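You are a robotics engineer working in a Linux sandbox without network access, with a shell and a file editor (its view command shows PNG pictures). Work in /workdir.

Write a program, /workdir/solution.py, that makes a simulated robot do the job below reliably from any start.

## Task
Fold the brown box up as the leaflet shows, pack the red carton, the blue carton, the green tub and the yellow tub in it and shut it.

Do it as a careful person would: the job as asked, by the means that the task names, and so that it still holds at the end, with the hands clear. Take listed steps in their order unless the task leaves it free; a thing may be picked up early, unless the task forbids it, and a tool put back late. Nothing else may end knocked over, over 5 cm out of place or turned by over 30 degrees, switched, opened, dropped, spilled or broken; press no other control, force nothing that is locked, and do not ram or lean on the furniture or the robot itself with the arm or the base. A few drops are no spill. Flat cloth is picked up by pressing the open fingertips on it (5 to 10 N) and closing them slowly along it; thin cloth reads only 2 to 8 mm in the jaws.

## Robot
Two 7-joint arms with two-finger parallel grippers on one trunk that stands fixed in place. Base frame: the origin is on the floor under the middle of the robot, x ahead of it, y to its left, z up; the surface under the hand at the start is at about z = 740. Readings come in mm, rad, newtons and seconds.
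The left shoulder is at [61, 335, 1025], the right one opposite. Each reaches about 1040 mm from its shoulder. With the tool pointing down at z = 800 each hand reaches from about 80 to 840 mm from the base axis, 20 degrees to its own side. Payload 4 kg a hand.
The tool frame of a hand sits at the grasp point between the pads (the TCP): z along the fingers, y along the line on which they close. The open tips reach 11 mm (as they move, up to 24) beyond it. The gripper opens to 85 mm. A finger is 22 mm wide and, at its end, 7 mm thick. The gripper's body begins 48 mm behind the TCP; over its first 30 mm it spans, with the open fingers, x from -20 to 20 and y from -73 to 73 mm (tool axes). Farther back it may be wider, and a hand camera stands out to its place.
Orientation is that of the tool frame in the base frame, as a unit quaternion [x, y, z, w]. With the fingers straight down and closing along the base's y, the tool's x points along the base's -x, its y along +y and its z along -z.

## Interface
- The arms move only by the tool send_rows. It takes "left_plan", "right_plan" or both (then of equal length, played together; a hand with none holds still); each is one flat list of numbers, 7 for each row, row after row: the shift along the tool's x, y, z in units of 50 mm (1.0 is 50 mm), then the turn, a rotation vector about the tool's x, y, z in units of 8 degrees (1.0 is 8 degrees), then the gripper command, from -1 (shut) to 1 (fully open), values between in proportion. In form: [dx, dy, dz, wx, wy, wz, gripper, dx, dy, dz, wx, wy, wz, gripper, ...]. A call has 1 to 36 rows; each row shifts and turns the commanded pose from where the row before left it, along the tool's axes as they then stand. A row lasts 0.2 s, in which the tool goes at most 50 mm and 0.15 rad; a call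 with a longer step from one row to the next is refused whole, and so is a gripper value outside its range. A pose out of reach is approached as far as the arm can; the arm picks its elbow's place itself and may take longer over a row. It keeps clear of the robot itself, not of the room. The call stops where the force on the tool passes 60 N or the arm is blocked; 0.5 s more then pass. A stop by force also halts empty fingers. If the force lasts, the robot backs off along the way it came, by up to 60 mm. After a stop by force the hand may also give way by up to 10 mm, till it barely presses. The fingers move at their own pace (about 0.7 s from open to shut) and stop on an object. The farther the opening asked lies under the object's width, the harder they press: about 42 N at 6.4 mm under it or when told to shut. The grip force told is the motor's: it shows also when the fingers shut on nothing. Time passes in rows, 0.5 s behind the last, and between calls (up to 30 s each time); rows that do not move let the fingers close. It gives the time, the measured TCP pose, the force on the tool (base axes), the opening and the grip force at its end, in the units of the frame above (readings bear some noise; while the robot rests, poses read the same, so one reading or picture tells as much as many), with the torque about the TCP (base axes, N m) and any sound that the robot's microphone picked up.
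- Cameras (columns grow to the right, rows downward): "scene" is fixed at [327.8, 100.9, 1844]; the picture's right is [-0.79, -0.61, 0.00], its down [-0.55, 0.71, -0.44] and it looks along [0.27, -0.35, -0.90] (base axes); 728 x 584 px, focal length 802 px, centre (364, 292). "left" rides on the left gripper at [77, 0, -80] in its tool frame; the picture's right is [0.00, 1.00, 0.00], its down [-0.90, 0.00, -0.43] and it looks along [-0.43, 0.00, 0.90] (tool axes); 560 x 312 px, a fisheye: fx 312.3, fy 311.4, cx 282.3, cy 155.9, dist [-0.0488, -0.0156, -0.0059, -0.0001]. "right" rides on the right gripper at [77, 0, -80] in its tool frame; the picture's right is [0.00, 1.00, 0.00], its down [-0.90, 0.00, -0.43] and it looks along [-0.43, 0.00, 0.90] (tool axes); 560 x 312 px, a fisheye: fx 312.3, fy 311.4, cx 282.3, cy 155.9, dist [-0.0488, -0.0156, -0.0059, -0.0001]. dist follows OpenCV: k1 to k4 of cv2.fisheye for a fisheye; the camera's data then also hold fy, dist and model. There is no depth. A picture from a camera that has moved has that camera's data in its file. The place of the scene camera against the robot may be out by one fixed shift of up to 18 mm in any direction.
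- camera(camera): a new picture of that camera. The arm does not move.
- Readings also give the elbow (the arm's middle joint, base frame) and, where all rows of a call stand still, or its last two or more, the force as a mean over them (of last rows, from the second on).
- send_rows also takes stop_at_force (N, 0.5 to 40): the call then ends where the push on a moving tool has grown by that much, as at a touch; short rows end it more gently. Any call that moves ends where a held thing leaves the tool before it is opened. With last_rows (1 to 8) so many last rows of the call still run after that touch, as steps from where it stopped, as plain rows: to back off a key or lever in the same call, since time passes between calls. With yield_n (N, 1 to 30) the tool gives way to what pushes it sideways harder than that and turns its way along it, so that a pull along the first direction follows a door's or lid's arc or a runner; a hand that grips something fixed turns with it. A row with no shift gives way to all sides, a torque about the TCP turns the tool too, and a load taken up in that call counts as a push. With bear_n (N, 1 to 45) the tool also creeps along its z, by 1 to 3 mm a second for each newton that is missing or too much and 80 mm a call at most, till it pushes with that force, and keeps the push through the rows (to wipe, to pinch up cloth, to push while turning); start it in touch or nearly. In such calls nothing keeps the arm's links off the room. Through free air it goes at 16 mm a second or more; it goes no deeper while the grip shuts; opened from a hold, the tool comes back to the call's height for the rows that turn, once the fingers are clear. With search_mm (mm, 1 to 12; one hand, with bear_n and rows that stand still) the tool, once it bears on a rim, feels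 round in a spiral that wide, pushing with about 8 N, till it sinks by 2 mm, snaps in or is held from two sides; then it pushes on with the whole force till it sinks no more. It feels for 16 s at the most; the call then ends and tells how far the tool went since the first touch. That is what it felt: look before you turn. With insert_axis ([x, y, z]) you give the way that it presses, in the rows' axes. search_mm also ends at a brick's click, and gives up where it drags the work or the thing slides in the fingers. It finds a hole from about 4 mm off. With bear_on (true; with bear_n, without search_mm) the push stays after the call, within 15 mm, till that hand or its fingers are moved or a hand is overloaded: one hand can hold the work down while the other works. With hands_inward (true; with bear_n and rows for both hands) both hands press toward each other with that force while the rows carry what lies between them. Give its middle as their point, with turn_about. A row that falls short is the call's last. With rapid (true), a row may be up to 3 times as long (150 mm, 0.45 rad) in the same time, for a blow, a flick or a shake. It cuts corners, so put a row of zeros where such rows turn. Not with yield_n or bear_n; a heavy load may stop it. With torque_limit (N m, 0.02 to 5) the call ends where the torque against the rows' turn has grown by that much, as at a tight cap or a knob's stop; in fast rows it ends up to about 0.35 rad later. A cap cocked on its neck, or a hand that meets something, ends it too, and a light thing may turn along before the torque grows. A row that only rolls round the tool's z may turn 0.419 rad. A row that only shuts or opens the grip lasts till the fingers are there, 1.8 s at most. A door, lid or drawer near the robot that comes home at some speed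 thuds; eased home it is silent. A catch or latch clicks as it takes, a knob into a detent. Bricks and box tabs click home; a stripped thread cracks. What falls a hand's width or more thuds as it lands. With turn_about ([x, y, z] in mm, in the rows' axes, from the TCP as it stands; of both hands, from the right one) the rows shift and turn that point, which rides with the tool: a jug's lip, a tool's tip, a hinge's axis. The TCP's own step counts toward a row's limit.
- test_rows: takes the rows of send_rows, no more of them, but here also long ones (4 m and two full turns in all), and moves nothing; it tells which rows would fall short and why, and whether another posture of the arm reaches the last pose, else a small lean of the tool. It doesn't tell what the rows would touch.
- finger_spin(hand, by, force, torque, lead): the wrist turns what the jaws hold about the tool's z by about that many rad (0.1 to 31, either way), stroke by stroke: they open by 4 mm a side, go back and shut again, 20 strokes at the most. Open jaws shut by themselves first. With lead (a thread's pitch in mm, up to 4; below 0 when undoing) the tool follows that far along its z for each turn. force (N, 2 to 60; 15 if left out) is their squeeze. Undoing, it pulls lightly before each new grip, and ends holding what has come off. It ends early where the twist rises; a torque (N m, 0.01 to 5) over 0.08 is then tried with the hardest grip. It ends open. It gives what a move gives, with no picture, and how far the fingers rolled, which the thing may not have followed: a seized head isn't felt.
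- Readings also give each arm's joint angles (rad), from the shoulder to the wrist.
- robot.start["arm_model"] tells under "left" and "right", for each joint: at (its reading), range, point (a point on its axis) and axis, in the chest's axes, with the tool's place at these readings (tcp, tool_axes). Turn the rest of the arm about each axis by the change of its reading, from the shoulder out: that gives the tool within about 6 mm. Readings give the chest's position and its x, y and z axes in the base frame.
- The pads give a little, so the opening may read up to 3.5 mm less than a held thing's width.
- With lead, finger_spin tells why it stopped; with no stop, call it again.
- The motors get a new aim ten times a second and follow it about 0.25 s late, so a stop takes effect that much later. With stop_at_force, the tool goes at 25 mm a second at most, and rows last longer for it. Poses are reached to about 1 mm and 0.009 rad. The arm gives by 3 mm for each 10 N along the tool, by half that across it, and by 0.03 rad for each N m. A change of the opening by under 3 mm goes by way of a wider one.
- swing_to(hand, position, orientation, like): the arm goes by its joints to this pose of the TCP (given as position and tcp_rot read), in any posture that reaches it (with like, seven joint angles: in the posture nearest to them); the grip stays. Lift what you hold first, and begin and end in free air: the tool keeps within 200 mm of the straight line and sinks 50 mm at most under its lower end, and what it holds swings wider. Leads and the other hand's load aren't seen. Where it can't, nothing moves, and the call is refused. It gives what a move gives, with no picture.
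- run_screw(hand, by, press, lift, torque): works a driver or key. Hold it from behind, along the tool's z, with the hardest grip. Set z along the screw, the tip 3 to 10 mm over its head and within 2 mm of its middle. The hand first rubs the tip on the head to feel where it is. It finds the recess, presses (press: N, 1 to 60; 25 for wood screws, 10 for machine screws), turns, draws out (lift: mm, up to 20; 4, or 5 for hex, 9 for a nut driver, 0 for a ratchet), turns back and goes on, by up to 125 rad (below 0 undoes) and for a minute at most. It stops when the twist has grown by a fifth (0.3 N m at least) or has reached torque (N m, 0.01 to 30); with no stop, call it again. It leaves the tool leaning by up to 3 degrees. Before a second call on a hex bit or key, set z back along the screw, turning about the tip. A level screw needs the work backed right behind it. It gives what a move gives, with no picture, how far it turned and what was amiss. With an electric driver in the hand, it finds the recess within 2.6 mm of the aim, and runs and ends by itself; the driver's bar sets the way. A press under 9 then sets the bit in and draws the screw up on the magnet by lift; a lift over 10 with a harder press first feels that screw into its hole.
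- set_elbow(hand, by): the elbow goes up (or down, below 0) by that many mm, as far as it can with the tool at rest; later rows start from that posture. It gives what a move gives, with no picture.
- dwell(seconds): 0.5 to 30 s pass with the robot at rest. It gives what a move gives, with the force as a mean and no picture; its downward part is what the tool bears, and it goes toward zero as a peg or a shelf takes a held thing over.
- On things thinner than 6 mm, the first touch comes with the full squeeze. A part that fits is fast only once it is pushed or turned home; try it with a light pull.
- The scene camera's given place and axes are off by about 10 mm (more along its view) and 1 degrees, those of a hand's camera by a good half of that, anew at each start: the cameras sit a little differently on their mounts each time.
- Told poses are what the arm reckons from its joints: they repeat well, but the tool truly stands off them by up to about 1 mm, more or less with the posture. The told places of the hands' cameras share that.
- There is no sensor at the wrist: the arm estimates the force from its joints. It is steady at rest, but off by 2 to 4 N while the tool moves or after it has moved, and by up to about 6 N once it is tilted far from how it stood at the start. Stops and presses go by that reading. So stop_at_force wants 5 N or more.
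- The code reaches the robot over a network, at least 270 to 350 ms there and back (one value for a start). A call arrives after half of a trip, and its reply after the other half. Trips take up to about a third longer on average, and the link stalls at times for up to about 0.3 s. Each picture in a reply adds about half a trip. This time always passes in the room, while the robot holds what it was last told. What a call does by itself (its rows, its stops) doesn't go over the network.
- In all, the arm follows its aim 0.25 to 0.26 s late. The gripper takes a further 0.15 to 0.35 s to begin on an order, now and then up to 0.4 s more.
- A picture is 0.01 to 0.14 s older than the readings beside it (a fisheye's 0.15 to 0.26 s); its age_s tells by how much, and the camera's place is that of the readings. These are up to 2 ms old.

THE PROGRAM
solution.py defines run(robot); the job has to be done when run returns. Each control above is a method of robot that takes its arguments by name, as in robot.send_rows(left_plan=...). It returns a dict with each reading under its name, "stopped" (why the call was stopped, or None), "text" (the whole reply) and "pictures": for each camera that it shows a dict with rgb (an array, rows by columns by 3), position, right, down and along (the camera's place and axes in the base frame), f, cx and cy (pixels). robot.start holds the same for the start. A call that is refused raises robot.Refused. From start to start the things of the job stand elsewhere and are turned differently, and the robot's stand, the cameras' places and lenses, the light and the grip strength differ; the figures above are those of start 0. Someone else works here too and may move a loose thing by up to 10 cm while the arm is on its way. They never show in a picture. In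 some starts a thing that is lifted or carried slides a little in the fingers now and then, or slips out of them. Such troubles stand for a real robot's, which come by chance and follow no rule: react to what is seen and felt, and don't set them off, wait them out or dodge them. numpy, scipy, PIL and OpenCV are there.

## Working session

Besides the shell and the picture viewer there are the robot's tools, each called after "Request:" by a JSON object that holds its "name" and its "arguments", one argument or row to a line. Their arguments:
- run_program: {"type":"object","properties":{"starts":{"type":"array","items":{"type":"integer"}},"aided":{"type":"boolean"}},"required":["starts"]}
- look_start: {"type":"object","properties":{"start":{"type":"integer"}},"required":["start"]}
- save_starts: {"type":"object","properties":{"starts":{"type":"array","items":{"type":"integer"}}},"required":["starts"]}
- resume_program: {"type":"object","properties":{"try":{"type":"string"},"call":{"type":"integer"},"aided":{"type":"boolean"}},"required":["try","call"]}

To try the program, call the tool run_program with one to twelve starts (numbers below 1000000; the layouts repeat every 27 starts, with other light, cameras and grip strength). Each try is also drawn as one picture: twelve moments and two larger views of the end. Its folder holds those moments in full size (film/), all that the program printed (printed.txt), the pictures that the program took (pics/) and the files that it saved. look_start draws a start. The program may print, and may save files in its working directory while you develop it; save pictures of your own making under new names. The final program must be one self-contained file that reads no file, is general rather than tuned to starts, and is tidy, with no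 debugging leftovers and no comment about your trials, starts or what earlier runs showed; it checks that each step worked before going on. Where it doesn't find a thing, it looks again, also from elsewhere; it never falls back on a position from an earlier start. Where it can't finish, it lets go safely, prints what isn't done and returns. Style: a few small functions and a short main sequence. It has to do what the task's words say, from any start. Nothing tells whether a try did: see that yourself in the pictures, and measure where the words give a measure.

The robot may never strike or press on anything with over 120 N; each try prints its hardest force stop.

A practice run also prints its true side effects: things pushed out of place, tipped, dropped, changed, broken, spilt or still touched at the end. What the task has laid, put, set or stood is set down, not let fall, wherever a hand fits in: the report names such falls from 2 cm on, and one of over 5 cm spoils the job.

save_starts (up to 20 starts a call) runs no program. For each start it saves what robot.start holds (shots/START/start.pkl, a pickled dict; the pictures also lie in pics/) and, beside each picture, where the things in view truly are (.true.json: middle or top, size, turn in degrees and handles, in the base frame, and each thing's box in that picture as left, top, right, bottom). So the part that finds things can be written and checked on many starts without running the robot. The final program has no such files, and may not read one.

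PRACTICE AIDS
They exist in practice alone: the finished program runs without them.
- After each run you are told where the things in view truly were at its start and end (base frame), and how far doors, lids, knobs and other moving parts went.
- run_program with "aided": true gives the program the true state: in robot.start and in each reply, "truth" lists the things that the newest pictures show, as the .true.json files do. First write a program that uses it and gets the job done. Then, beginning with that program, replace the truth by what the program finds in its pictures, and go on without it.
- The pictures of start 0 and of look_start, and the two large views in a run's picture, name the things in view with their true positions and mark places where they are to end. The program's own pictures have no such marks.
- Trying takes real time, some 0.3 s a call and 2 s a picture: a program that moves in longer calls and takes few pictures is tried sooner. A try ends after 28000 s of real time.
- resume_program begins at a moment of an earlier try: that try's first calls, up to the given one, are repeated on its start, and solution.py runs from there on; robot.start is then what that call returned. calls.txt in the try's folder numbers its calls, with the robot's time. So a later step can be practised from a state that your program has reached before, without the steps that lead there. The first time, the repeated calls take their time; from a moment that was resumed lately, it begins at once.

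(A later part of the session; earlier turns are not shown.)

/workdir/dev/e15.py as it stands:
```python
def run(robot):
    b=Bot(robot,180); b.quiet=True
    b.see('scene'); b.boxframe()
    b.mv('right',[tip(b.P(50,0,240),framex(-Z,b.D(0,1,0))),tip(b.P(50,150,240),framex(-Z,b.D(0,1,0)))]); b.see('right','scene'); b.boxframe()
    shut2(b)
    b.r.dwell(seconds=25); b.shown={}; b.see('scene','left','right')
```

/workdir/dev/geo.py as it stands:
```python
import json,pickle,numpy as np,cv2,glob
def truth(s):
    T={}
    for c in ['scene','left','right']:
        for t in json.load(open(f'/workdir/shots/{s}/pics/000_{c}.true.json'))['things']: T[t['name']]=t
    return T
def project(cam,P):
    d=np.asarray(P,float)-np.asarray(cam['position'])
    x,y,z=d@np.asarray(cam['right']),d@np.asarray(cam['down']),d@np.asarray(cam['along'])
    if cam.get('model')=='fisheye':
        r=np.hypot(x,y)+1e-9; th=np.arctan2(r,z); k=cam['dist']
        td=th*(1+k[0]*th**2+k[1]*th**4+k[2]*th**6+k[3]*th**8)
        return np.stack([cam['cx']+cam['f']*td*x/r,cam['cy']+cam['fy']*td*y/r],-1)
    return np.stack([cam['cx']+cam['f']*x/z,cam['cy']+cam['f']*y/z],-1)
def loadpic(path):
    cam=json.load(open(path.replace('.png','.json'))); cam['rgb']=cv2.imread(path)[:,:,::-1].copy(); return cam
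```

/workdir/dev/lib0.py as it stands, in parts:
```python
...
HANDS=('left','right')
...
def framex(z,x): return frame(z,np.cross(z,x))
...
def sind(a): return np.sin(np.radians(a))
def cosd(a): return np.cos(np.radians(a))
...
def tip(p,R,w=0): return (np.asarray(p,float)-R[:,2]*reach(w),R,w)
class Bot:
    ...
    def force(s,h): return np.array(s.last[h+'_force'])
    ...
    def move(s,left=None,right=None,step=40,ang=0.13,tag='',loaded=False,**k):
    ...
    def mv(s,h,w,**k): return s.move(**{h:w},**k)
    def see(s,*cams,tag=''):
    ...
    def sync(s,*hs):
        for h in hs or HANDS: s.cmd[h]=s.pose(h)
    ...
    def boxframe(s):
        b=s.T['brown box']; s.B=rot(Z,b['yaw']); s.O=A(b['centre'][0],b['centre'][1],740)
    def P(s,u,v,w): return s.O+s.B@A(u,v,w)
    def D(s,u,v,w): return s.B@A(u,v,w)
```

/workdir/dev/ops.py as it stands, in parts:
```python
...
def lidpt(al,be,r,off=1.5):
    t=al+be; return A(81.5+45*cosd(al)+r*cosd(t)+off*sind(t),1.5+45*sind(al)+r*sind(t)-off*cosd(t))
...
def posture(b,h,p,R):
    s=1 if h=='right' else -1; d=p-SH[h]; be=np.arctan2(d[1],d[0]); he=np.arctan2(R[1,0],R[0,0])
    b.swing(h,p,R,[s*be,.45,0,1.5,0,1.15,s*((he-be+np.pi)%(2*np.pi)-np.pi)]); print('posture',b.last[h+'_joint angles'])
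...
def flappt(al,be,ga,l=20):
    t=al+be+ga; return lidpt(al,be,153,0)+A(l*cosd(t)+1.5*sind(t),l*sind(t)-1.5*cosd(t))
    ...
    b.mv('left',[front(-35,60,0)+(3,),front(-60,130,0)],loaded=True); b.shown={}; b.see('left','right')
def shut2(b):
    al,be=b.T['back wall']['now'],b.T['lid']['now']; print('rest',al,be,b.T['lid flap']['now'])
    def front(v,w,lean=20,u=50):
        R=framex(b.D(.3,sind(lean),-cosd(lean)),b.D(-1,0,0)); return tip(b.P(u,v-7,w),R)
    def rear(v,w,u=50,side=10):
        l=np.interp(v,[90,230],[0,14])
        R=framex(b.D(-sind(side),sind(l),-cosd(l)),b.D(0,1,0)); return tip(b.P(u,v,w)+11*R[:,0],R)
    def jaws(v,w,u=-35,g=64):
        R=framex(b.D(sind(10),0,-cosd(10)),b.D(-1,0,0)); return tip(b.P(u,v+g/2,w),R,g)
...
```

```bash
cd /workdir/dev; cat >> ops.py <<'EOF'
def shut3(b):
    al,be=b.T['back wall']['now'],b.T['lid']['now']; print('rest',al,be,b.T['lid flap']['now'])
    def front(v,w,lean=22,u=-30):
        R=framex(b.D(0,sind(lean),-cosd(lean)),b.D(0,-1,0)); return tip(b.P(u,v,w)+11*R[:,0],R)
    def rear(v,w,u=30,side=0):
        l=np.interp(v,[90,230],[0,14])
        R=framex(b.D(-sind(side),sind(l),-cosd(l)),b.D(0,1,0)); return tip(b.P(u,v,w)+11*R[:,0],R)
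    def jaws(v,w,u=-35,g=64):
        R=framex(b.D(sind(10),0,-cosd(10)),b.D(-1,0,0)); return tip(b.P(u,v+g/2,w),R,g)
    posture(b,'left',*front(-130,130,22,-60)[:2]); b.mv('left',[front(-100,60),front(-92,22),front(-84,22)+(4,)],tag='stop'); b.see('left')
    f=lidpt(al,be,153); way=[rear(f[0]-40,f[1]+75),rear(f[0]+15,f[1]+60),rear(f[0]+30,f[1]-22)]
    for p in [(al+5,be+2),(55,10),(66,13)]: f=lidpt(*p,153); way+=[rear(f[0],f[1]-25)+(15,)]
    b.mv('right',way,tag='push'); b.see('left')
    for ps in ([(76,17),(84,22),(87,30),(87,40)],[(87,48),(87,55),(87,62),(87,62)]):
        b.mv('right',[rear(*lidpt(*p,np.interp(p[1],[17,55],[125,100])))+(12,) for p in ps],tag='push',loaded=True); b.see('left','right')
    b.mv('left',[front(-100,25)+(5,),front(-130,35),front(-150,100,u=-80),jaws(-140,160,-80)]); b.see('left','scene')
    b.boxframe(); al,be,ga=89,62,b.T['lid flap']['now']; c=flappt(al,be,ga,17)
    b.mv('left',[jaws(c[0],c[1]+45),jaws(c[0],c[1]+15),jaws(c[0],c[1]-4)+(6,)],tag='take'); b.see('left')
    q=lidpt(89,62,100); back=lambda v,w: rear(v,w,-35,0)
    b.mv('right',[rear(q[0]+10,q[1]+25)+(10,),rear(110,100),back(100,80),back(95,28)+(15,),back(83,28)+(4,)],tag='back'); b.see('left','right')
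    for be,ga,e in ((66,72,1),(70,88,3),(73,103,6),(74,105,9),(78,101,9),(81,98,9)):
        c=flappt(89,be,ga,17)
        b.move(left=[jaws(c[0]+e,c[1]-1)+(4,)]*2,right=[back(83-e,28)]*2,tag=f'tuck {be} {ga}',loaded=True); b.see('left')
        if max(np.linalg.norm(b.force(h)) for h in HANDS)>30: break
    for k in range(2):
        try: b.move(left=[jaws(c[0]-8,c[1]+2)+(4,),jaws(-92,c[1]+2)+(6,),jaws(-92,56)+(4,)][k:],right=[back(92,28)]*3,tag='ease',loaded=True); break
        except RuntimeError as e: print(e); b.sync()
    b.see('left','right')
    R=framex(b.D(-sind(15),0,-cosd(15)),b.D(1,0,0)); on=lambda w: tip(b.P(50,-40,w),R)
    b.mv('right',[back(110,100),rear(90,110),on(100),on(62)+(10,),on(40)+(3,)]+[on(40)]*10,tag='press'); b.see('left','right')
    b.mv('left',[jaws(-95,90)+(10,),jaws(-95,130,-150)]); b.see('left')
    b.mv('right',[on(60)+(3,),on(130)],loaded=True); b.shown={}; b.see('left','right')
EOF
sed -i 's/shut2(b)/shut3(b)/' e15.py; cat lib0.py ops.py e15.py > ../solution.py
```

```text
(no output)
```

Request:
{"name": "resume_program", "arguments": {
  "try": "045_start0",
  "call": 180,
  "aided": true
}}

```text
start 0: the program crashed; ended at 472 s after 19 calls; force stops 0; side effects: ox box lid is still touched; picture: runs/050_start0/film.png
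truly, at the start (base frame, mm): brown box middle [587.0, -235.0, 741.0], turned -82.0 degrees; red carton middle [726.0, 82.0, 756.0], turned -54.0 degrees; brown box inside top [589.0, -235.0, 743.0], turned -82.0 degrees; blue carton middle [640.0, -41.0, 756.0], turned 77.0 degrees; green tub middle [454.0, -489.0, 756.0], turned 27.0 degrees; yellow tub middle [631.0, -500.0, 756.0], turned 78.0 degrees; brown box right front ear middle [499.0, -368.0, 741.0], turned to -0.0 degrees (shut 90.0, open 0.0); brown box right side middle [605.0, -353.0, 741.0], turned to 0.0 degrees (shut 90.0, open 0.0); pivot pin middle [707.0, 462.0, 749.0], turned -90.0 degrees; brown box front wall middle [484.0, -250.0, 741.0], turned to -0.0 degrees (shut 90.0, open 0.0); brown box wall top middle [458.0, -254.0, 741.0], turned to -0.0 degrees (shut 90.0, open 0.0); brown box inner wall middle [433.0, -258.0, 741.0], turned to 0.0 degrees (shut 90.0, open 0.0); ball knob middle [715.0, 392.0, 754.0], turned -90.0 degrees; brown box right back ear middle [707.0, -337.0, 741.0], turned to 0.0 degrees (shut 90.0, open 0.0); red lever middle [775.0, 517.0, 756.0], turned -93.0 degrees; brown box back wall middle [690.0, -220.0, 741.0], turned to -0.0 degrees (shut 90.0, open 0.0)
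truly, at the end (base frame, mm): brown box middle [486.0, -177.0, 741.0], turned -93.0 degrees; red carton middle [660.0, -641.0, 756.0], turned -90.0 degrees; brown box inside top [488.0, -177.0, 743.0], turned -93.0 degrees; blue carton middle [532.0, -621.0, 756.0], turned 0.0 degrees; green tub middle [454.0, -489.0, 756.0], turned 27.0 degrees; yellow tub middle [631.0, -500.0, 756.0], turned 78.0 degrees; brown box lid middle [507.0, -178.0, 834.0], turned to 51.3 degrees (shut 90.0, open 0.0); brown box lid flap middle [429.0, -174.0, 876.0], turned to 55.6 degrees (shut 90.0, open 0.0); brown box right lid wing middle [490.0, -266.0, 822.0], turned to 100.2 degrees (shut 90.0, open 0.0); brown box back wall middle [567.0, -181.0, 764.0], turned to 90.5 degrees (shut 90.0, open 0.0); brown box left lid wing middle [498.0, -88.0, 822.0], turned to 100.0 degrees (shut 90.0, open 0.0); brown box right side middle [481.0, -273.0, 764.0], turned to 90.0 degrees (shut 90.0, open 0.0); brown box wall top middle [407.0, -173.0, 786.0], turned to 91.3 degrees (shut 90.0, open 0.0); brown box left back ear middle [567.0, -110.0, 764.0], turned to 90.0 degrees (shut 90.0, open 0.0); brown box front wall middle [404.0, -173.0, 764.0], turned to 89.4 degrees (shut 90.0, open 0.0); brown box left side middle [491.0, -81.0, 764.0], turned to 90.6 degrees (shut 90.0, open 0.0)
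truly, parts that move: brown box right front ear turns from 90 (shut) to 0 (open) degrees: -0 at the start, -0 to -0 on the way, -0 at the end; brown box right side turns from 90 (shut) to 0 (open) degrees: 0 at the start, 0 to 90 on the way, 90 at the end; brown box front wall turns from 90 (shut) to 0 (open) degrees: -0 at the start, -0 to 89.4 on the way, 89.4 at the end; brown box wall top turns from 90 (shut) to 0 (open) degrees: -0 at the start, -0 to 91.3 on the way, 91.3 at the end; brown box inner wall turns from 90 (shut) to 0 (open) degrees: 0 at the start, 0 to 87.8 on the way, 87.8 at the end; brown box right back ear turns from 90 (shut) to 0 (open) degrees: 0 at the start, 0 to 90 on the way, 90 at the end; brown box back wall turns from 90 (shut) to 0 (open) degrees: -0 at the start, -0 to 90.6 on the way, 90.5 at the end; brown box left side turns from 90 (shut) to 0 (open) degrees: 90.6 at the start, 90.6 to 90.6 on the way, 90.6 at the end
#181  seen: b_wall=35 f_wall=89 i_wall=88 lb_ear=87 ll_wing=100 l_side=91 _lid=5 rb_ear=85 r_side=90 w_top=91 ([497.0, -175.0, 741.0], -86.0, 0)
#184  seen: l_flap=56 rl_wing=100 ([497.0, -175.0, 741.0], -86.0, 0)
rest 35.2 4.8 55.7
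posture [1.351, 0.621, 0.209, 1.614, 0.332, 0.819, 1.667]
#186 t=450.4 stop | l e[ 0.5  0.3 -0.2] 0d w0 Fl[ 0 -1  1] 
#187  seen:  ([497.0, -175.0, 741.0], -86.0, 0)
#188 t=455.3 push | r e[-0.   0.6  1. ] 0d w0 Fr[1 1 0] 
#189  seen: b_wall=67 _lid=10 ([496.0, -175.0, 743.0], -88.0, 1)
#190 t=459.1 push | r e[0.4 0.7 0.8] 0d w0 Fr[2 1 1] 
#192  seen: b_wall=91 _lid=32 rb_ear=90 ([494.0, -177.0, 742.0], -91.0, 0)
#193 t=462.3 push | r e[0.6 1.1 1.2] 0d w0 Fr[2 1 2] 
#195  seen: _lid=54 ([494.0, -177.0, 741.0], -92.0, 0)
#198  seen: lb_ear=90 _lid=52 ([488.0, -177.0, 741.0], -93.0, 0)
#199 t=471.6 take | l e[-24.   12.9  49. ] 2d w64 Fl[ 0 -1  2] left hand out of reach, : row 3 (row 3: joint 7 at its end (1 is at the shoulder); short by 27.0 mm and 0.035 rad)
Traceback (most recent call last):
  File "solution.py", line 407, in run
    shut3(b)
    ~~~~~^^^
  File "solution.py", line 388, in shut3
    b.mv('left',[jaws(c[0],c[1]+45),jaws(c[0],c[1]+15),jaws(c[0],c[1]-4)+(6,)],tag='take'); b.see('left')
    ~~~~^^^^^^^^^^^^^^^^^^^^^^^^^^^^^^^^^^^^^^^^^^^^^^^^^^^^^^^^^^^^^^^^^^^^^^^^^^^^^^^^^^
  File "solution.py", line 60, in mv
    def mv(s,h,w,**k): return s.move(**{h:w},**k)
                              ~~~~~~^^^^^^^^^^^^^
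  File "solution.py", line 58, in move
    if ('out of reach' in s.last['text'] or (s.last['stopped'] and 'stop_at_force' not in k)): raise RuntimeError(msg+extra)
                                                                                               ^^^^^^^^^^^^^^^^^^^^^^^^^^^^^
RuntimeError: #199 t=471.6 take | l e[-24.   12.9  49. ] 2d w64 Fl[ 0 -1  2]left hand out of reach, : row 3 (row 3: joint 7 at its end (1 is at the shoulder); short by 27.0 mm and 0.035 rad)
```

```bash
cd /workdir/dev; python - <<'EOF'
s=open('ops.py').read()
s=s.replace("b.mv('left',[front(-100,25)+(5,),front(-130,35),front(-150,100,u=-80),jaws(-140,160,-80)]); b.see('left','scene')",
"b.mv('left',[front(-100,25)+(5,),front(-130,35),front(-150,130,u=-80)]); posture(b,'left',*jaws(-150,170,-80)[:2]); b.mv('left',[jaws(-140,165,-80)]); b.see('left','scene')")
open('ops.py','w').write(s)
EOF
cat lib0.py ops.py e15.py > ../solution.py
```

```text
(no output)
```

Request:
{"name": "resume_program", "arguments": {
  "try": "045_start0",
  "call": 180,
  "aided": true
}}

```text
start 0: the program crashed; ended at 485 s after 23 calls; force stops 1, the hardest at 60 N; side effects: ox box lid is still touched; ox box flap is still touched; picture: runs/051_start0/film.png
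truly, at the start (base frame, mm): brown box middle [587.0, -235.0, 741.0], turned -82.0 degrees; red carton middle [726.0, 82.0, 756.0], turned -54.0 degrees; brown box inside top [589.0, -235.0, 743.0], turned -82.0 degrees; blue carton middle [640.0, -41.0, 756.0], turned 77.0 degrees; green tub middle [454.0, -489.0, 756.0], turned 27.0 degrees; yellow tub middle [631.0, -500.0, 756.0], turned 78.0 degrees; brown box right front ear middle [499.0, -368.0, 741.0], turned to -0.0 degrees (shut 90.0, open 0.0); brown box right side middle [605.0, -353.0, 741.0], turned to 0.0 degrees (shut 90.0, open 0.0); pivot pin middle [707.0, 462.0, 749.0], turned -90.0 degrees; brown box front wall middle [484.0, -250.0, 741.0], turned to -0.0 degrees (shut 90.0, open 0.0); brown box wall top middle [458.0, -254.0, 741.0], turned to -0.0 degrees (shut 90.0, open 0.0); brown box inner wall middle [433.0, -258.0, 741.0], turned to 0.0 degrees (shut 90.0, open 0.0); ball knob middle [715.0, 392.0, 754.0], turned -90.0 degrees; brown box right back ear middle [707.0, -337.0, 741.0], turned to 0.0 degrees (shut 90.0, open 0.0); red lever middle [775.0, 517.0, 756.0], turned -93.0 degrees; brown box back wall middle [690.0, -220.0, 741.0], turned to -0.0 degrees (shut 90.0, open 0.0)
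truly, at the end (base frame, mm): brown box middle [488.0, -177.0, 741.0], turned -97.0 degrees; red carton middle [660.0, -641.0, 756.0], turned -90.0 degrees; blue carton middle [532.0, -621.0, 756.0], turned 0.0 degrees; green tub middle [454.0, -489.0, 756.0], turned 27.0 degrees; yellow tub middle [631.0, -500.0, 756.0], turned 78.0 degrees; brown box lid flap middle [440.0, -172.0, 883.0], turned to 56.0 degrees (shut 90.0, open 0.0); brown box lid middle [515.0, -180.0, 837.0], turned to 51.5 degrees (shut 90.0, open 0.0); brown box right lid wing middle [491.0, -267.0, 826.0], turned to 100.1 degrees (shut 90.0, open 0.0); brown box left lid wing middle [511.0, -90.0, 826.0], turned to 99.9 degrees (shut 90.0, open 0.0); brown box wall top middle [410.0, -168.0, 786.0], turned to 91.3 degrees (shut 90.0, open 0.0); brown box inner wall middle [414.0, -169.0, 764.0], turned to 87.8 degrees (shut 90.0, open 0.0); brown box front wall middle [407.0, -168.0, 764.0], turned to 89.4 degrees (shut 90.0, open 0.0); brown box left side middle [499.0, -81.0, 764.0], turned to 90.6 degrees (shut 90.0, open 0.0); brown box back wall middle [571.0, -186.0, 764.0], turned to 87.0 degrees (shut 90.0, open 0.0); brown box right side middle [477.0, -273.0, 764.0], turned to 90.0 degrees (shut 90.0, open 0.0); brown box left back ear middle [574.0, -116.0, 764.0], turned to 89.4 degrees (shut 90.0, open 0.0)
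truly, parts that move: brown box right front ear turns from 90 (shut) to 0 (open) degrees: -0 at the start, -0 to -0 on the way, -0 at the end; brown box right side turns from 90 (shut) to 0 (open) degrees: 0 at the start, 0 to 90 on the way, 90 at the end; brown box front wall turns from 90 (shut) to 0 (open) degrees: -0 at the start, -0 to 89.4 on the way, 89.4 at the end; brown box wall top turns from 90 (shut) to 0 (open) degrees: -0 at the start, -0 to 91.3 on the way, 91.3 at the end; brown box inner wall turns from 90 (shut) to 0 (open) degrees: 0 at the start, 0 to 87.8 on the way, 87.8 at the end; brown box right back ear turns from 90 (shut) to 0 (open) degrees: 0 at the start, 0 to 90 on the way, 90 at the end; brown box back wall turns from 90 (shut) to 0 (open) degrees: -0 at the start, -0 to 90.6 on the way, 87 at the end; brown box left side turns from 90 (shut) to 0 (open) degrees: 90.6 at the start, 90.6 to 90.6 on the way, 90.6 at the end
 w_top=91 ([497.0, -175.0, 741.0], -86.0, 0)
#184  seen: l_flap=56 rl_wing=100 ([497.0, -175.0, 741.0], -86.0, 0)
rest 35.2 4.8 55.7
posture [1.353, 0.62, 0.208, 1.62, 0.339, 0.819, 1.655]
#186 t=450.4 stop | l e[-0.  -0.3 -1.5] 0d w0 Fl[-1 -1  1] 
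#187  seen:  ([497.0, -175.0, 741.0], -86.0, 0)
#188 t=455.3 push | r e[-0.1 -0.1  0.9] 0d w0 Fr[1 1 0] 
#189  seen: b_wall=67 _lid=10 ([496.0, -175.0, 743.0], -88.0, 1)
#190 t=459.2 push | r e[-0.5  0.3  0.4] 0d w0 Fr[1 1 2] 
#192  seen: b_wall=91 _lid=32 rb_ear=90 ([494.0, -177.0, 742.0], -92.0, 0)
#193 t=462.4 push | r e[-0.1  0.3  0.6] 0d w0 Fr[1 1 2] 
#195  seen: _lid=55 ([493.0, -178.0, 741.0], -93.0, 0)
posture [0.977, 0.532, 0.148, 1.559, -0.222, 0.925, -2.374]
#200  seen: lb_ear=90 _lid=52 ([487.0, -178.0, 741.0], -94.0, 0)
#201 t=483.1 take | l e[ 1.  -3.4 21.2] 3d w66 Fl[-8  7 30] Fr[  9  -5 -27] 
#202  seen: _lid=60 ([486.0, -178.0, 741.0], -94.0, 0)
#203 t=485.1 back | r e[-77.7 -55.4  87.7] 3d w0 Fr[ 0 -1  2] stops so far: 1, the hardest at 60 N stopped in row 4 (left hand): the force on the tool passed its limit at 60 N (the readings are from after the stop); the commanded pose is now the measured one
Traceback (most recent call last):
  File "solution.py", line 407, in run
    shut3(b)
    ~~~~~^^^
  File "solution.py", line 390, in shut3
    b.mv('right',[rear(q[0]+10,q[1]+25)+(10,),rear(110,100),back(100,80),back(95,28)+(15,),back(83,28)+(4,)],tag='back'); b.see('left','right')
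    ~~~~^^^^^^^^^^^^^^^^^^^^^^^^^^^^^^^^^^^^^^^^^^^^^^^^^^^^^^^^^^^^^^^^^^^^^^^^^^^^^^^^^^^^^^^^^^^^^^^^^^^^^^^^^^^^^^^^
  File "solution.py", line 60, in mv
    def mv(s,h,w,**k): return s.move(**{h:w},**k)
                              ~~~~~~^^^^^^^^^^^^^
  File "solution.py", line 58, in move
    if ('out of reach' in s.last['text'] or (s.last['stopped'] and 'stop_at_force' not in k)): raise RuntimeError(msg+extra)
                                                                                               ^^^^^^^^^^^^^^^^^^^^^^^^^^^^^
RuntimeError: #203 t=485.1 back | r e[-77.7 -55.4  87.7] 3d w0 Fr[ 0 -1  2]stops so far: 1, the hardest at 60 N stopped in row 4 (left hand): the force on the tool passed its limit at 60 N (the readings are from after the stop); the commanded pose is now the measured one
```

```bash
cd /workdir/dev; diff <(sed -n '/^def shut2/,/^def shut3/p' ops.py) <(sed -n '/^def shut2/,/^def run/p' ../runs/048_start0/solution.py 2>/dev/null); ls ../runs/048_start0; cat ../runs/048_start0/printed.txt | cut -c1-220
```

```text
14c14
<     for ps in ([(76,17),(84,22),(87,30),(87,40)],[(87,48),(87,55),(87,64),(87,64)]):
---
>     for ps in ([(76,17),(84,22),(88,30),(89,40)],[(89,48),(89,55),(89,62),(89,62)]):
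16d15
<         if ps[0][1]<20: b.mv('left',[front(-125,35),front(-130,90,u=-150),jaws(-90,170,-170)]); b.see('left')
18c17
<     b.mv('left',[jaws(c[0],c[1]+45),jaws(c[0],c[1]+15),jaws(c[0],c[1]-4)+(6,)],tag='take'); b.see('left')
---
>     b.mv('left',[front(-115,30),front(-135,c[1]+45,u=-35),jaws(c[0],c[1]+45),jaws(c[0],c[1]+15),jaws(c[0],c[1]-4)+(6,)],tag='take'); b.see('left')
25,28c24
<     for k in range(2):
<         try: b.move(left=[jaws(c[0]-8,c[1]+2)+(4,),jaws(-92,c[1]+2)+(6,),jaws(-92,56)+(4,)][k:],right=[back(92,28)]*3,tag='ease',loaded=True); break
<         except RuntimeError as e: print(e); b.sync()
<     b.see('left','right')
---
>     b.move(left=[jaws(c[0]-8,c[1]+2)+(4,),jaws(-92,c[1]+2)+(6,),jaws(-92,56)+(4,)],right=[back(92,28)]*3,tag='ease',loaded=True); b.see('left','right')
33c29
< def shut3(b):
---
> def run(robot):
calls.txt
film
film.png
pics
printed.txt
solution.py
#181  seen: b_wall=35 f_wall=89 i_wall=88 lb_ear=87 ll_wing=100 l_side=91 _lid=5 rb_ear=85 r_side=90 w_top=91 ([497.0, -175.0, 741.0], -86.0, 0)
#184  seen: l_flap=56 rl_wing=100 ([497.0, -175.0, 741.0], -86.0, 0)
rest 35.2 4.8 55.7
posture [1.656, 0.572, 0.792, 1.925, -0.6, 0.419, -2.119]
#186 t=441.8 stop | l e[-1.1  0.4  0.1] 0d w0 Fl[0 0 2] 
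#187  seen:  ([499.0, -175.0, 741.0], -86.0, 0)
#188 t=446.7 push | r e[0.3 0.1 0.3] 0d w0 Fr[1 1 0] 
#189  seen: _lid=10 rb_ear=88 ([498.0, -174.0, 743.0], -87.0, 1)
#190 t=450.5 push | r e[0.9 0.9 0.7] 0d w0 Fr[1 0 1] 
#192  seen: b_wall=91 _lid=37 rb_ear=90 ([498.0, -176.0, 742.0], -88.0, 0)
#193 t=453.6 push | r e[2.9 0.7 3.1] 0d w0 Fr[2 0 7] 
#195  seen: _lid=58 l_flap=22 ([499.0, -176.0, 741.0], -88.0, 0)
#196 t=458.4 take | l e[0.3 0.3 1. ] 0d w64 Fl[1 0 3] 
#197  seen: _lid=60 l_flap=48 ([490.0, -177.0, 741.0], -91.0, 0)
#198 t=462.8 back | r e[0.1 0.9 0.1] 0d w0 Fr[0 0 1] 
#200  seen: lb_ear=90 ([491.0, -177.0, 741.0], -91.0, 0)
#201 t=466.0 tuck 66 72 | l e[-0.5  0.1  0.9] 0d w65 Fl[-2 -2  5] | r e[ 1.1 -0.2  0.1] 0d w0 Fr[2 1 1] 
#202  seen: _lid=68 l_flap=55 ([497.0, -178.0, 741.0], -92.0, 0)
#203 t=468.3 tuck 70 88 | l e[-3.2 -0.5  0.3] 0d w65 Fl[-6  0  4] | r e[ 2.9 -0.4  0.2] 0d w0 Fr[6 1 1] 
#204  seen: _lid=73 l_flap=75 ([497.0, -178.0, 741.0], -92.0, 0)
#205 t=470.4 tuck 73 103 | l e[-7.4 -2.5  0.3] 1d w66 Fl[-10  -1   4] | r e[ 6.  -0.1  0.9] 1d w0 Fr[11  1  0] 
#206  seen: b_wall=89 _lid=76 l_flap=89 ([497.0, -179.0, 742.0], -91.0, 0)
#207 t=472.3 tuck 74 105 | l e[-10.4  -3.6   0. ] 1d w66 Fl[-14  -1   5] | r e[ 8.4 -0.1  1. ] 1d w0 Fr[14  2  0] 
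#208  seen: l_flap=95 ([497.0, -180.0, 742.0], -91.0, 0)
#209 t=474.9 tuck 78 101 | l e[-9.1 -4.7  2.9] 1d w66 Fl[-13  -2   8] | r e[ 8.1 -0.   0.2] 1d w0 Fr[15  2  0] 
#210  seen: _lid=80 l_flap=97 ([497.0, -180.0, 741.0], -90.0, 0)
#211 t=477.5 tuck 81 98 | l e[-8.  -5.   6.8] 1d w66 Fl[-14  -1  14] | r e[ 8.3 -0.1  0.2] 1d w0 Fr[16  2  0] 
#212  seen: _lid=82 l_flap=98 ([497.0, -181.0, 741.0], -90.0, 0)
#213 t=480.0 ease | l e[18.1  1.5  1.9] 0d w75 Fl[2 0 2] | r e[-2.3  0.2 -0.4] 0d w0 Fr[0 2 0] stopped in row 6 (left hand): the held thing left the tool; the commanded pose is now the measured one
Traceback (most recent call last):
  File "solution.py", line 371, in run
    shut2(b)
    ~~~~~^^^
  File "solution.py", line 362, in shut2
    b.move(left=[jaws(c[0]-8,c[1]+2)+(4,),jaws(-92,c[1]+2)+(6,),jaws(-92,56)+(4,)],right=[back(92,28)]*3,tag='ease',loaded=True); b.see('left','right')
    ~~~~~~^^^^^^^^^^^^^^^^^^^^^^^^^^^^^^^^^^^^^^^^^^^^^^^^^^^^^^^^^^^^^^^^^^^^^^^^^^^^^^^^^^^^^^^^^^^^^^^^^^^^^^^^^^^^^^^^^^^^^^
  File "solution.py", line 58, in move
    if ('out of reach' in s.last['text'] or (s.last['stopped'] and 'stop_at_force' not in k)): raise RuntimeError(msg+extra)
                                                                                               ^^^^^^^^^^^^^^^^^^^^^^^^^^^^^
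RuntimeError: #213 t=480.0 ease | l e[18.1  1.5  1.9] 0d w75 Fl[2 0 2] | r e[-2.3  0.2 -0.4] 0d w0 Fr[0 2 0]stopped in row 6 (left hand): the held thing left the tool; the commanded pose is now the measured one
```

View /workdir/runs/051_start0/film.png

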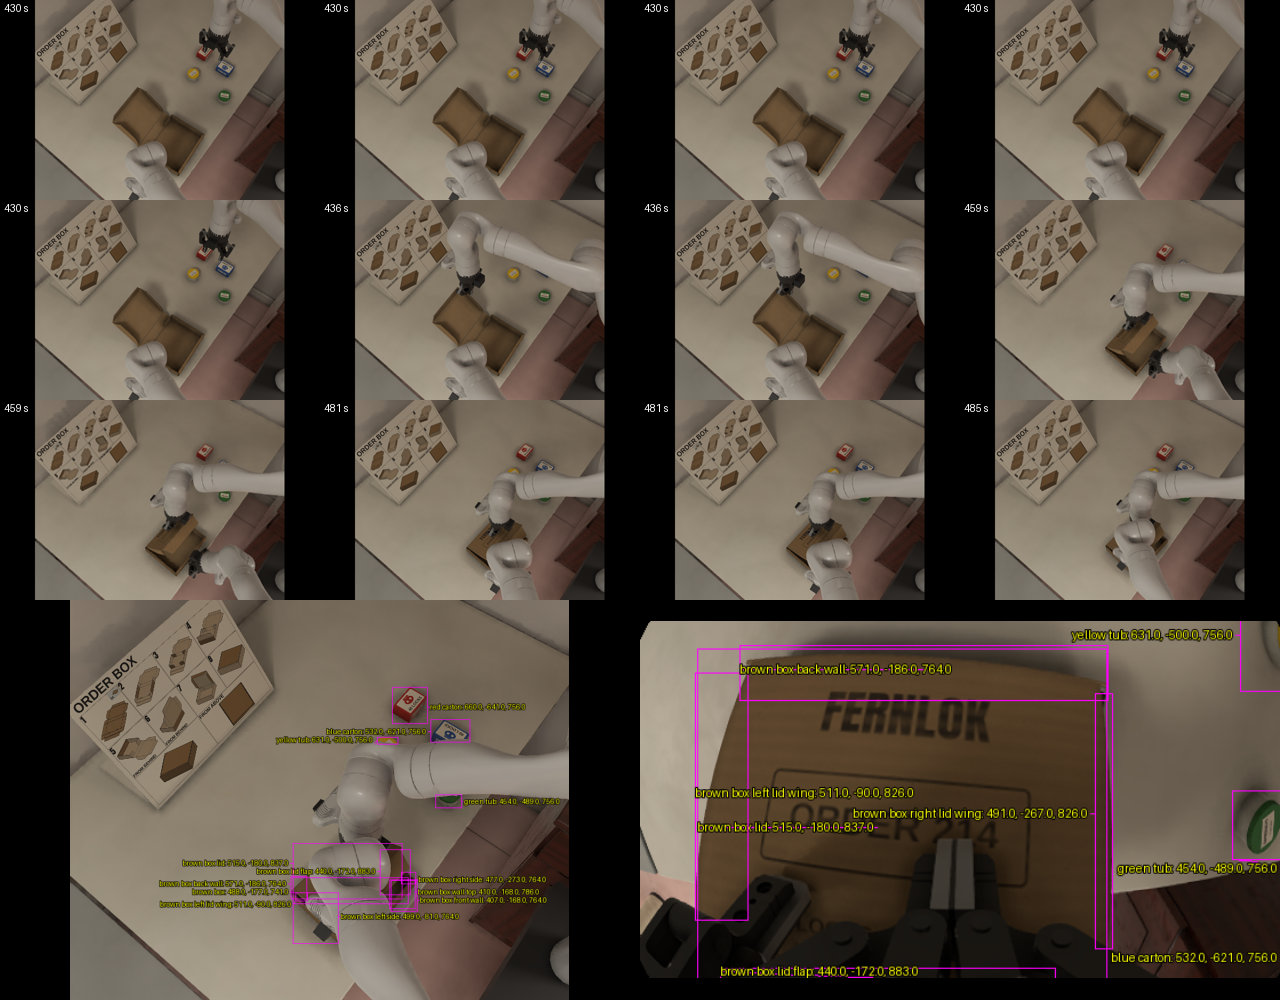

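```bash
cd /workdir/dev; python - <<'EOF'
s=open('../runs/048_start0/solution.py').read()
old="""    b.move(left=[jaws(c[0]-8,c[1]+2)+(4,),jaws(-92,c[1]+2)+(6,),jaws(-92,56)+(4,)],right=[back(92,28)]*3,tag='ease',loaded=True); b.see('left','right')
"""
new="""    for k in range(2):
        try: b.move(left=[jaws(c[0]-8,c[1]+2)+(4,),jaws(-92,c[1]+2)+(6,),jaws(-92,56)+(4,)][k:],right=[back(92,28)]*3,tag='ease',loaded=True); break
        except RuntimeError as e: print(e); b.sync()
    b.see('left','right')
    b.mv('left',[jaws(-92,100)+(6,),jaws(-95,130,-150)]); b.shown={}; b.see('left','right'); b.r.dwell(seconds=10); b.n+=1; b.shown={}; b.see('left','right'); b.mv('left',[jaws(-95,130,-220)])
"""
assert old in s
s=s.replace(old,new).replace("    b.mv('left',[jaws(-95,90)+(10,),jaws(-95,130,-150)]); b.see('left')\n","")
open('../solution.py','w').write(s)
EOF
tail -22 ../solution.py
```

```text
    b.boxframe(); al,be,ga=89,62,b.T['lid flap']['now']; c=flappt(al,be,ga,17)
    b.mv('left',[front(-115,30),front(-135,c[1]+45,u=-35),jaws(c[0],c[1]+45),jaws(c[0],c[1]+15),jaws(c[0],c[1]-4)+(6,)],tag='take'); b.see('left')
    q=lidpt(89,62,105); back=lambda v,w: rear(v,w,-35,0)
    b.mv('right',[rear(q[0]+10,q[1]+25)+(10,),rear(110,100),back(100,80),back(95,28)+(15,),back(83,28)+(4,)],tag='back'); b.see('left','right')
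    for be,ga,e in ((66,72,1),(70,88,3),(73,103,6),(74,105,9),(78,101,9),(81,98,9)):
        c=flappt(89,be,ga,17)
        b.move(left=[jaws(c[0]+e,c[1]-1)+(4,)]*2,right=[back(83-e,28)]*2,tag=f'tuck {be} {ga}',loaded=True); b.see('left')
        if max(np.linalg.norm(b.force(h)) for h in HANDS)>30: break
    for k in range(2):
        try: b.move(left=[jaws(c[0]-8,c[1]+2)+(4,),jaws(-92,c[1]+2)+(6,),jaws(-92,56)+(4,)][k:],right=[back(92,28)]*3,tag='ease',loaded=True); break
        except RuntimeError as e: print(e); b.sync()
    b.see('left','right')
    b.mv('left',[jaws(-92,100)+(6,),jaws(-95,130,-150)]); b.shown={}; b.see('left','right'); b.r.dwell(seconds=10); b.n+=1; b.shown={}; b.see('left','right'); b.mv('left',[jaws(-95,130,-220)])
    R=framex(b.D(-sind(15),0,-cosd(15)),b.D(1,0,0)); on=lambda w: tip(b.P(50,-40,w),R)
    b.mv('right',[back(110,100),rear(90,110),on(100),on(62)+(10,),on(40)+(3,)]+[on(40)]*10,tag='press'); b.see('left','right')
    b.mv('right',[on(60)+(3,),on(130)],loaded=True); b.shown={}; b.see('left','right')
def run(robot):
    b=Bot(robot,180); b.quiet=True
    b.see('scene'); b.boxframe()
    b.mv('right',[tip(b.P(50,0,240),framex(-Z,b.D(0,1,0))),tip(b.P(50,150,240),framex(-Z,b.D(0,1,0)))]); b.see('right','scene'); b.boxframe()
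    shut2(b)
    b.r.dwell(seconds=25); b.shown={}; b.see('scene','left','right')
```

Request:
{"name": "resume_program", "arguments": {
  "try": "045_start0",
  "call": 180,
  "aided": true
}}

```text
start 0: the program ran to its end; ended at 543 s after 54 calls; force stops 0; side effects: none; picture: runs/052_start0/film.png
truly, at the start (base frame, mm): brown box middle [587.0, -235.0, 741.0], turned -82.0 degrees; red carton middle [726.0, 82.0, 756.0], turned -54.0 degrees; brown box inside top [589.0, -235.0, 743.0], turned -82.0 degrees; blue carton middle [640.0, -41.0, 756.0], turned 77.0 degrees; green tub middle [454.0, -489.0, 756.0], turned 27.0 degrees; yellow tub middle [631.0, -500.0, 756.0], turned 78.0 degrees; brown box right front ear middle [499.0, -368.0, 741.0], turned to -0.0 degrees (shut 90.0, open 0.0); brown box right side middle [605.0, -353.0, 741.0], turned to 0.0 degrees (shut 90.0, open 0.0); pivot pin middle [707.0, 462.0, 749.0], turned -90.0 degrees; brown box front wall middle [484.0, -250.0, 741.0], turned to -0.0 degrees (shut 90.0, open 0.0); brown box wall top middle [458.0, -254.0, 741.0], turned to -0.0 degrees (shut 90.0, open 0.0); brown box inner wall middle [433.0, -258.0, 741.0], turned to 0.0 degrees (shut 90.0, open 0.0); ball knob middle [715.0, 392.0, 754.0], turned -90.0 degrees; brown box right back ear middle [707.0, -337.0, 741.0], turned to 0.0 degrees (shut 90.0, open 0.0); red lever middle [775.0, 517.0, 756.0], turned -93.0 degrees; brown box back wall middle [690.0, -220.0, 741.0], turned to -0.0 degrees (shut 90.0, open 0.0)
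truly, at the end (base frame, mm): red carton middle [660.0, -641.0, 756.0], turned -90.0 degrees; brown box inside top [485.0, -175.0, 743.0], turned -88.0 degrees; green tub middle [454.0, -489.0, 756.0], turned 27.0 degrees; yellow tub middle [631.0, -500.0, 756.0], turned 78.0 degrees; brown box lid middle [490.0, -175.0, 783.0], turned to 95.1 degrees (shut 90.0, open 0.0); brown box wall top middle [404.0, -178.0, 786.0], turned to 91.2 degrees (shut 90.0, open 0.0); brown box right lid wing middle [491.0, -264.0, 766.0], turned to 99.6 degrees (shut 90.0, open 0.0); brown box right side middle [486.0, -272.0, 764.0], turned to 90.0 degrees (shut 90.0, open 0.0); brown box inner wall middle [408.0, -178.0, 764.0], turned to 87.9 degrees (shut 90.0, open 0.0); brown box lid flap middle [413.0, -178.0, 762.0], turned to 84.5 degrees (shut 90.0, open 0.0); brown box front wall middle [401.0, -178.0, 764.0], turned to 89.4 degrees (shut 90.0, open 0.0); brown box back wall middle [566.0, -173.0, 764.0], turned to 87.4 degrees (shut 90.0, open 0.0); brown box left side middle [480.0, -79.0, 764.0], turned to 90.6 degrees (shut 90.0, open 0.0); brown box left lid wing middle [485.0, -86.0, 766.0], turned to 99.5 degrees (shut 90.0, open 0.0)
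truly, parts that move: brown box right front ear turns from 90 (shut) to 0 (open) degrees: -0 at the start, -0 to -0 on the way, -0 at the end; brown box right side turns from 90 (shut) to 0 (open) degrees: 0 at the start, 0 to 90 on the way, 90 at the end; brown box front wall turns from 90 (shut) to 0 (open) degrees: -0 at the start, -0 to 89.4 on the way, 89.4 at the end; brown box wall top turns from 90 (shut) to 0 (open) degrees: -0 at the start, -0 to 91.3 on the way, 91.2 at the end; brown box inner wall turns from 90 (shut) to 0 (open) degrees: 0 at the start, 0 to 87.9 on the way, 87.9 at the end; brown box right back ear turns from 90 (shut) to 0 (open) degrees: 0 at the start, 0 to 90 on the way, 89.4 at the end; brown box back wall turns from 90 (shut) to 0 (open) degrees: -0 at the start, -0 to 90.6 on the way, 87.4 at the end; brown box left side turns from 90 (shut) to 0 (open) degrees: 90.6 at the start, 90.6 to 90.6 on the way, 90.6 at the end
l e[1.1 0.6 0.8] 0d w64 Fl[1 0 3] 
#197  seen: _lid=60 l_flap=51 ([492.0, -177.0, 741.0], -92.0, 0)
#198 t=463.6 back | r e[-0.1  0.   0.4] 0d w0 Fr[0 0 0] 
#200  seen: lb_ear=90 ([492.0, -177.0, 741.0], -92.0, 0)
#201 t=466.8 tuck 66 72 | l e[-0.4 -0.   1.3] 1d w65 Fl[-1 -1  4] | r e[ 0.8 -0.5 -0.5] 0d w0 Fr[ 3  1 -1] 
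#202  seen: _lid=66 l_flap=65 ([496.0, -178.0, 741.0], -93.0, 0)
#203 t=469.1 tuck 70 88 | l e[-2.5 -0.8  0.7] 1d w65 Fl[-5  0  4] | r e[ 2.6 -0.6 -0.5] 1d w0 Fr[5 1 0] 
#204  seen: _lid=71 l_flap=83 ([496.0, -178.0, 742.0], -92.0, 0)
#205 t=471.1 tuck 73 103 | l e[-6.7 -2.9  0.5] 1d w66 Fl[-9 -2  5] | r e[5.4 0.6 0.1] 1d w0 Fr[10  2 -1] 
#206  seen: _lid=74 l_flap=98 ([496.0, -179.0, 742.0], -92.0, 0)
#207 t=473.6 tuck 74 105 | l e[-9.9 -4.4  1.1] 1d w65 Fl[-14  -3   6] | r e[7.6 0.3 0. ] 1d w0 Fr[14  3  0] 
#208  seen: b_wall=89 l_flap=106 ([496.0, -180.0, 742.0], -91.0, 0)
#209 t=475.6 tuck 78 101 | l e[-8.  -4.9  5.5] 1d w66 Fl[-13  -2  10] | r e[ 7.6  0.2 -0.5] 1d w0 Fr[15  3  0] 
#210  seen: _lid=78 ([496.0, -180.0, 741.0], -91.0, 0)
#211 t=478.2 tuck 81 98 | l e[-6.7 -5.6  9.4] 2d w68 Fl[-14  -1  16] | r e[ 7.7 -0.  -0.5] 1d w0 Fr[15  3  0] 
#212  seen: _lid=80 ([496.0, -181.0, 741.0], -91.0, 0)
#213 t=480.9 ease | l e[13.8  2.2  3.2] 1d w78 Fl[0 0 2] | r e[-0.2 -0.5 -0.7] 1d w0 Fr[0 1 1] stopped in row 7 (left hand): the held thing left the tool; the commanded pose is now the measured one
#213 t=480.9 ease | l e[13.8  2.2  3.2] 1d w78 Fl[0 0 2] | r e[-0.2 -0.5 -0.7] 1d w0 Fr[0 1 1]stopped in row 7 (left hand): the held thing left the tool; the commanded pose is now the measured one
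#214 t=482.7 ease | l e[0.6 0.1 1.8] 0d w64 Fl[2 0 5] | r e[-0.4  0.   0.3] 0d w0 Fr[0 1 0] 
#216  seen: b_wall=87 _lid=89 l_flap=89 ([483.0, -175.0, 741.0], -88.0, 0)
#219  seen: b_wall=87 f_wall=89 i_wall=88 ll_wing=100 l_side=91 _lid=89 l_flap=89 rb_ear=89 rl_wing=100 r_side=90 w_top=91 ([483.0, -175.0, 741.0], -88.0, 0)
#222  seen: b_wall=87 f_wall=89 i_wall=88 ll_wing=100 l_side=91 _lid=89 l_flap=89 rb_ear=89 rl_wing=100 r_side=90 w_top=91 ([483.0, -175.0, 741.0], -88.0, 0)
#225 t=510.5 press | r e[1.  0.1 5.6] 0d w0 Fr[-2  0 14] 
#227  seen: _lid=95 l_flap=84 ([483.0, -175.0, 741.0], -88.0, 0)
#230  seen: b_wall=87 f_wall=89 i_wall=88 l_side=91 _lid=95 l_flap=84 rb_ear=89 rl_wing=100 r_side=90 w_top=91 ([483.0, -175.0, 741.0], -88.0, 0)
#233  seen: b_wall=87 f_wall=89 i_wall=88 ll_wing=100 l_side=91 _lid=95 l_flap=84 rl_wing=100 r_side=90 w_top=91
```

```bash
cd /workdir/dev; cat ../shots/0/pics/000_right.json; echo; python - <<'EOF'
import json,pickle,numpy as np
s=pickle.load(open('/workdir/shots/0/start.pkl','rb'))
print(s.keys()); print({k:v for k,v in s['pictures']['right'].items() if k!='rgb'})
from geo import *
for i in range(27):
    T=truth(i); b=T.get('brown box')
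    print(i,[ (n,T[n].get('centre',T[n].get('top')),T[n].get('size'),T[n].get('yaw')) for n in T if 'leaf' in n or 'table' in n or 'sheet' in n], b and (b['centre'][:2],b['yaw']), [(n[:3],T[n]['centre'][:2]) for n in T if 'carton' in n or ' tub' in n])
EOF
ls ../runs/045_start0/pics | head -100 | tr '\n' ' '; ls ../runs/029_start0/pics | tr '\n' ' '
```

```text
{"position": [430.7, -421.0, 1156.0], "right": [0.0015, 1.0, -0.0007], "down": [0.903, -0.0011, 0.4297], "along": [0.4297, -0.0013, -0.903], "f": 312.3, "cx": 282.3, "cy": 155.9, "fy": 311.4, "dist": [-0.0488, -0.0156, -0.0059, -0.0001], "model": "fisheye", "age_s": 0.176}
dict_keys(['stopped', 'text', 'time_s', 'left_position', 'left_tcp_rot', 'left_force', 'left_wrist_torque', 'left_grip_width', 'left_finger_force', 'left_joint angles', 'left_elbow', 'right_position', 'right_tcp_rot', 'right_force', 'right_wrist_torque', 'right_grip_width', 'right_finger_force', 'right_joint angles', 'right_elbow', 'chest position', 'chest axes', 'pictures', 'arm_model'])
{'position': array([ 430.7, -421. , 1156. ]), 'right': array([ 1.5e-03,  1.0e+00, -7.0e-04]), 'down': array([ 0.903 , -0.0011,  0.4297]), 'along': array([ 0.4297, -0.0013, -0.903 ]), 'f': 312.3, 'cx': 282.3, 'cy': 155.9, 'fy': 311.4, 'dist': array([-0.0488, -0.0156, -0.0059, -0.0001]), 'model': 'fisheye', 'age_s': 0.176}
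0 [] ([587.0, -235.0], -82.0) [('red', [726.0, 82.0]), ('blu', [640.0, -41.0]), ('gre', [454.0, -489.0]), ('yel', [631.0, -500.0])]
1 [] ([641.0, -179.0], 122.0) [('red', [507.0, 16.0]), ('blu', [426.0, -79.0]), ('gre', [395.0, -467.0]), ('yel', [584.0, -537.0])]
2 [] ([618.0, -242.0], -69.0) [('red', [474.0, -16.0]), ('blu', [720.0, 52.0]), ('gre', [613.0, -582.0]), ('yel', [538.0, -486.0])]
3 [] ([531.0, -311.0], -114.0) [('red', [552.0, -57.0]), ('blu', [692.0, -69.0]), ('gre', [445.0, -524.0]), ('yel', [545.0, -625.0])]
4 [] ([624.0, -369.0], -89.0) [('red', [818.0, -115.0]), ('blu', [599.0, -7.0]), ('gre', [629.0, -615.0]), ('yel', [436.0, -528.0])]
5 [] ([584.0, -283.0], -79.0) [('red', [661.0, 37.0]), ('blu', [540.0, -77.0]), ('gre', [457.0, -498.0]), ('yel', [546.0, -562.0])]
6 [] ([506.0, -233.0], -93.0) [('red', [529.0, -27.0]), ('blu', [752.0, 28.0]), ('gre', [437.0, -500.0]), ('yel', [684.0, -450.0])]
7 [] ([475.0, -253.0], -70.0) [('red', [609.0, 52.0]), ('blu', [408.0, 12.0]), ('gre', [485.0, -487.0]), ('yel', [708.0, -405.0])]
8 [] ([516.0, -237.0], -93.0) [('red', [457.0, 78.0]), ('blu', [611.0, 59.0]), ('gre', [567.0, -561.0]), ('yel', [539.0, -442.0])]
9 [] ([624.0, -247.0], -79.0) [('red', [480.0, -65.0]), ('blu', [716.0, 10.0]), ('gre', [516.0, -622.0]), ('yel', [825.0, -511.0])]
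10 [] ([603.0, -236.0], -83.0) [('red', [535.0, 3.0]), ('blu', [736.0, 53.0]), ('gre', [571.0, -603.0]), ('yel', [810.0, -410.0])]
11 [] ([415.0, -217.0], -85.0) [('red', [365.0, 39.0]), ('blu', [744.0, 15.0]), ('gre', [468.0, -450.0]), ('yel', [729.0, -376.0])]
12 [] ([556.0, -214.0], -114.0) [('red', [847.0, -88.0]), ('blu', [693.0, -32.0]), ('gre', [532.0, -511.0]), ('yel', [810.0, -525.0])]
13 [] ([621.0, -264.0], -93.0) [('red', [691.0, -34.0]), ('blu', [588.0, -19.0]), ('gre', [559.0, -490.0]), ('yel', [650.0, -481.0])]
14 [] ([517.0, -297.0], -95.0) [('red', [646.0, -23.0]), ('blu', [487.0, -83.0]), ('gre', [618.0, -613.0]), ('yel', [399.0, -463.0])]
15 [] ([493.0, -344.0], -81.0) [('red', [457.0, -83.0]), ('blu', [619.0, -113.0]), ('gre', [693.0, -529.0]), ('yel', [449.0, -702.0])]
16 [] ([504.0, -218.0], -118.0) [('red', [410.0, -8.0]), ('blu', [522.0, 51.0]), ('gre', [520.0, -545.0]), ('yel', [380.0, -418.0])]
17 [] ([506.0, -251.0], -121.0) [('red', [773.0, -38.0]), ('blu', [570.0, 55.0]), ('gre', [518.0, -554.0]), ('yel', [394.0, -547.0])]
18 [] ([582.0, -203.0], -78.0) [('red', [557.0, 5.0]), ('blu', [700.0, 15.0]), ('gre', [552.0, -490.0]), ('yel', [624.0, -403.0])]
19 [] ([590.0, -212.0], -82.0) [('red', [449.0, 13.0]), ('blu', [787.0, 8.0]), ('gre', [701.0, -405.0]), ('yel', [536.0, -457.0])]
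20 [] ([595.0, -339.0], 22.0) [('red', [360.0, -88.0]), ('blu', [450.0, 30.0]), ('gre', [413.0, -490.0]), ('yel', [556.0, -616.0])]
21 [] ([613.0, -316.0], 103.0) [('red', [502.0, -106.0]), ('blu', [649.0, -25.0]), ('gre', [474.0, -560.0]), ('yel', [674.0, -612.0])]
22 [] ([544.0, -258.0], -77.0) [('red', [777.0, -26.0]), ('blu', [526.0, -29.0]), ('gre', [576.0, -537.0]), ('yel', [778.0, -463.0])]
23 [] ([549.0, -313.0], -96.0) [('red', [455.0, -95.0]), ('blu', [609.0, -42.0]), ('gre', [488.0, -570.0]), ('yel', [628.0, -628.0])]
24 [] ([532.0, -256.0], -70.0) [('red', [542.0, 70.0]), ('blu', [533.0, -17.0]), ('gre', [554.0, -465.0]), ('yel', [434.0, -546.0])]
25 [] ([571.0, -252.0], -109.0) [('red', [722.0, 71.0]), ('blu', [512.0, 4.0]), ('gre', [629.0, -580.0]), ('yel', [499.0, -447.0])]
26 [] ([518.0, -295.0], -92.0) [('red', [484.0, 19.0]), ('blu', [691.0, 101.0]), ('gre', [399.0, -531.0]), ('yel', [542.0, -518.0])]
158_left.json 158_left.png 159_left.json 159_left.png 165_scene.json 165_scene.png 166_right.json 166_right.png 172_right.json 172_right.png 174_right.json 174_right.png 180_right.json 180_right.png 182_right.json 182_right.png 191_scene.json 191_scene.png 192_left.json 192_left.png 198_left.json 198_left.png 200_left.json 200_left.png 207_scene.json 207_scene.png 209_right.json 209_right.png 211_right.json 211_right.png 213_right.json 213_right.png 214_scene.json 214_scene.png 216_right.json 216_right.png 217_scene.json 217_scene.png 221_right.json 221_right.png 222_scene.json 222_scene.png 224_right.json 224_right.png 226_right.json 226_right.png 229_right.json 229_right.png 231_right.json 231_right.png 233_right.json 233_right.png 235_right.json 235_right.png 239_right.json 239_right.png 241_right.json 241_right.png 243_right.json 243_right.png 245_right.json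 245_right.png 248_right.json 248_right.png 251_right.json 251_right.png 253_right.json 253_right.png 255_right.json 255_right.png 258_right.json 258_right.png 260_right.json 260_right.png 262_right.json 262_right.png 263_scene.json 263_scene.png 266_left.json 266_left.png 268_left.json 268_left.png 270_left.json 270_left.png 271_right.json 271_right.png 274_left.json 274_left.png 275_right.json 275_right.png 277_left.json 277_left.png 279_left.json 279_left.png 280_right.json 280_right.png 282_left.json 282_left.png 284_left.json 284_left.png 035_left.json 035_left.png 036_scene.json 036_scene.png 042_left.json 042_left.png 051_left.json 051_left.png 054_left.json 054_left.png 063_right.json 063_right.png 071_right.json 071_right.png 074_right.json 074_right.png 077_right.json 077_right.png 079_right.json 079_right.png 082_right.json 082_right.png 084_right.json 084_right.png 092_left.json 092_left.png 095_left.json 095_left.png 097_left.json 097_left.png 100_left.json 100_left.png 102_left.json 102_left.png 103_scene.json 103_scene.png 107_left.json 107_left.png 109_left.json 109_left.png 112_left.json 112_left.png 115_left.json 115_left.png 117_left.json 117_left.png 119_left.json 119_left.png 121_left.json 121_left.png 123_left.json 123_left.png 125_left.json 125_left.png 128_left.json 128_left.png 129_scene.json 129_scene.png 
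```

```bash
cd /workdir/dev; python - <<'EOF'
import cv2,numpy as np
ims=[]
for i in range(27):
    im=cv2.imread(f'/workdir/shots/{i}/pics/000_scene.png'); im=cv2.resize(im,(326,262),interpolation=cv2.INTER_AREA); cv2.putText(im,str(i),(5,18),0,0.6,(0,255,255),2); ims.append(im)
ims+=[ims[0]*0]*3
cv2.imwrite('/workdir/v/a.png',np.vstack([np.hstack(ims[i:i+6]) for i in range(0,30,6)]))
EOF
```

```text
(no output)
```

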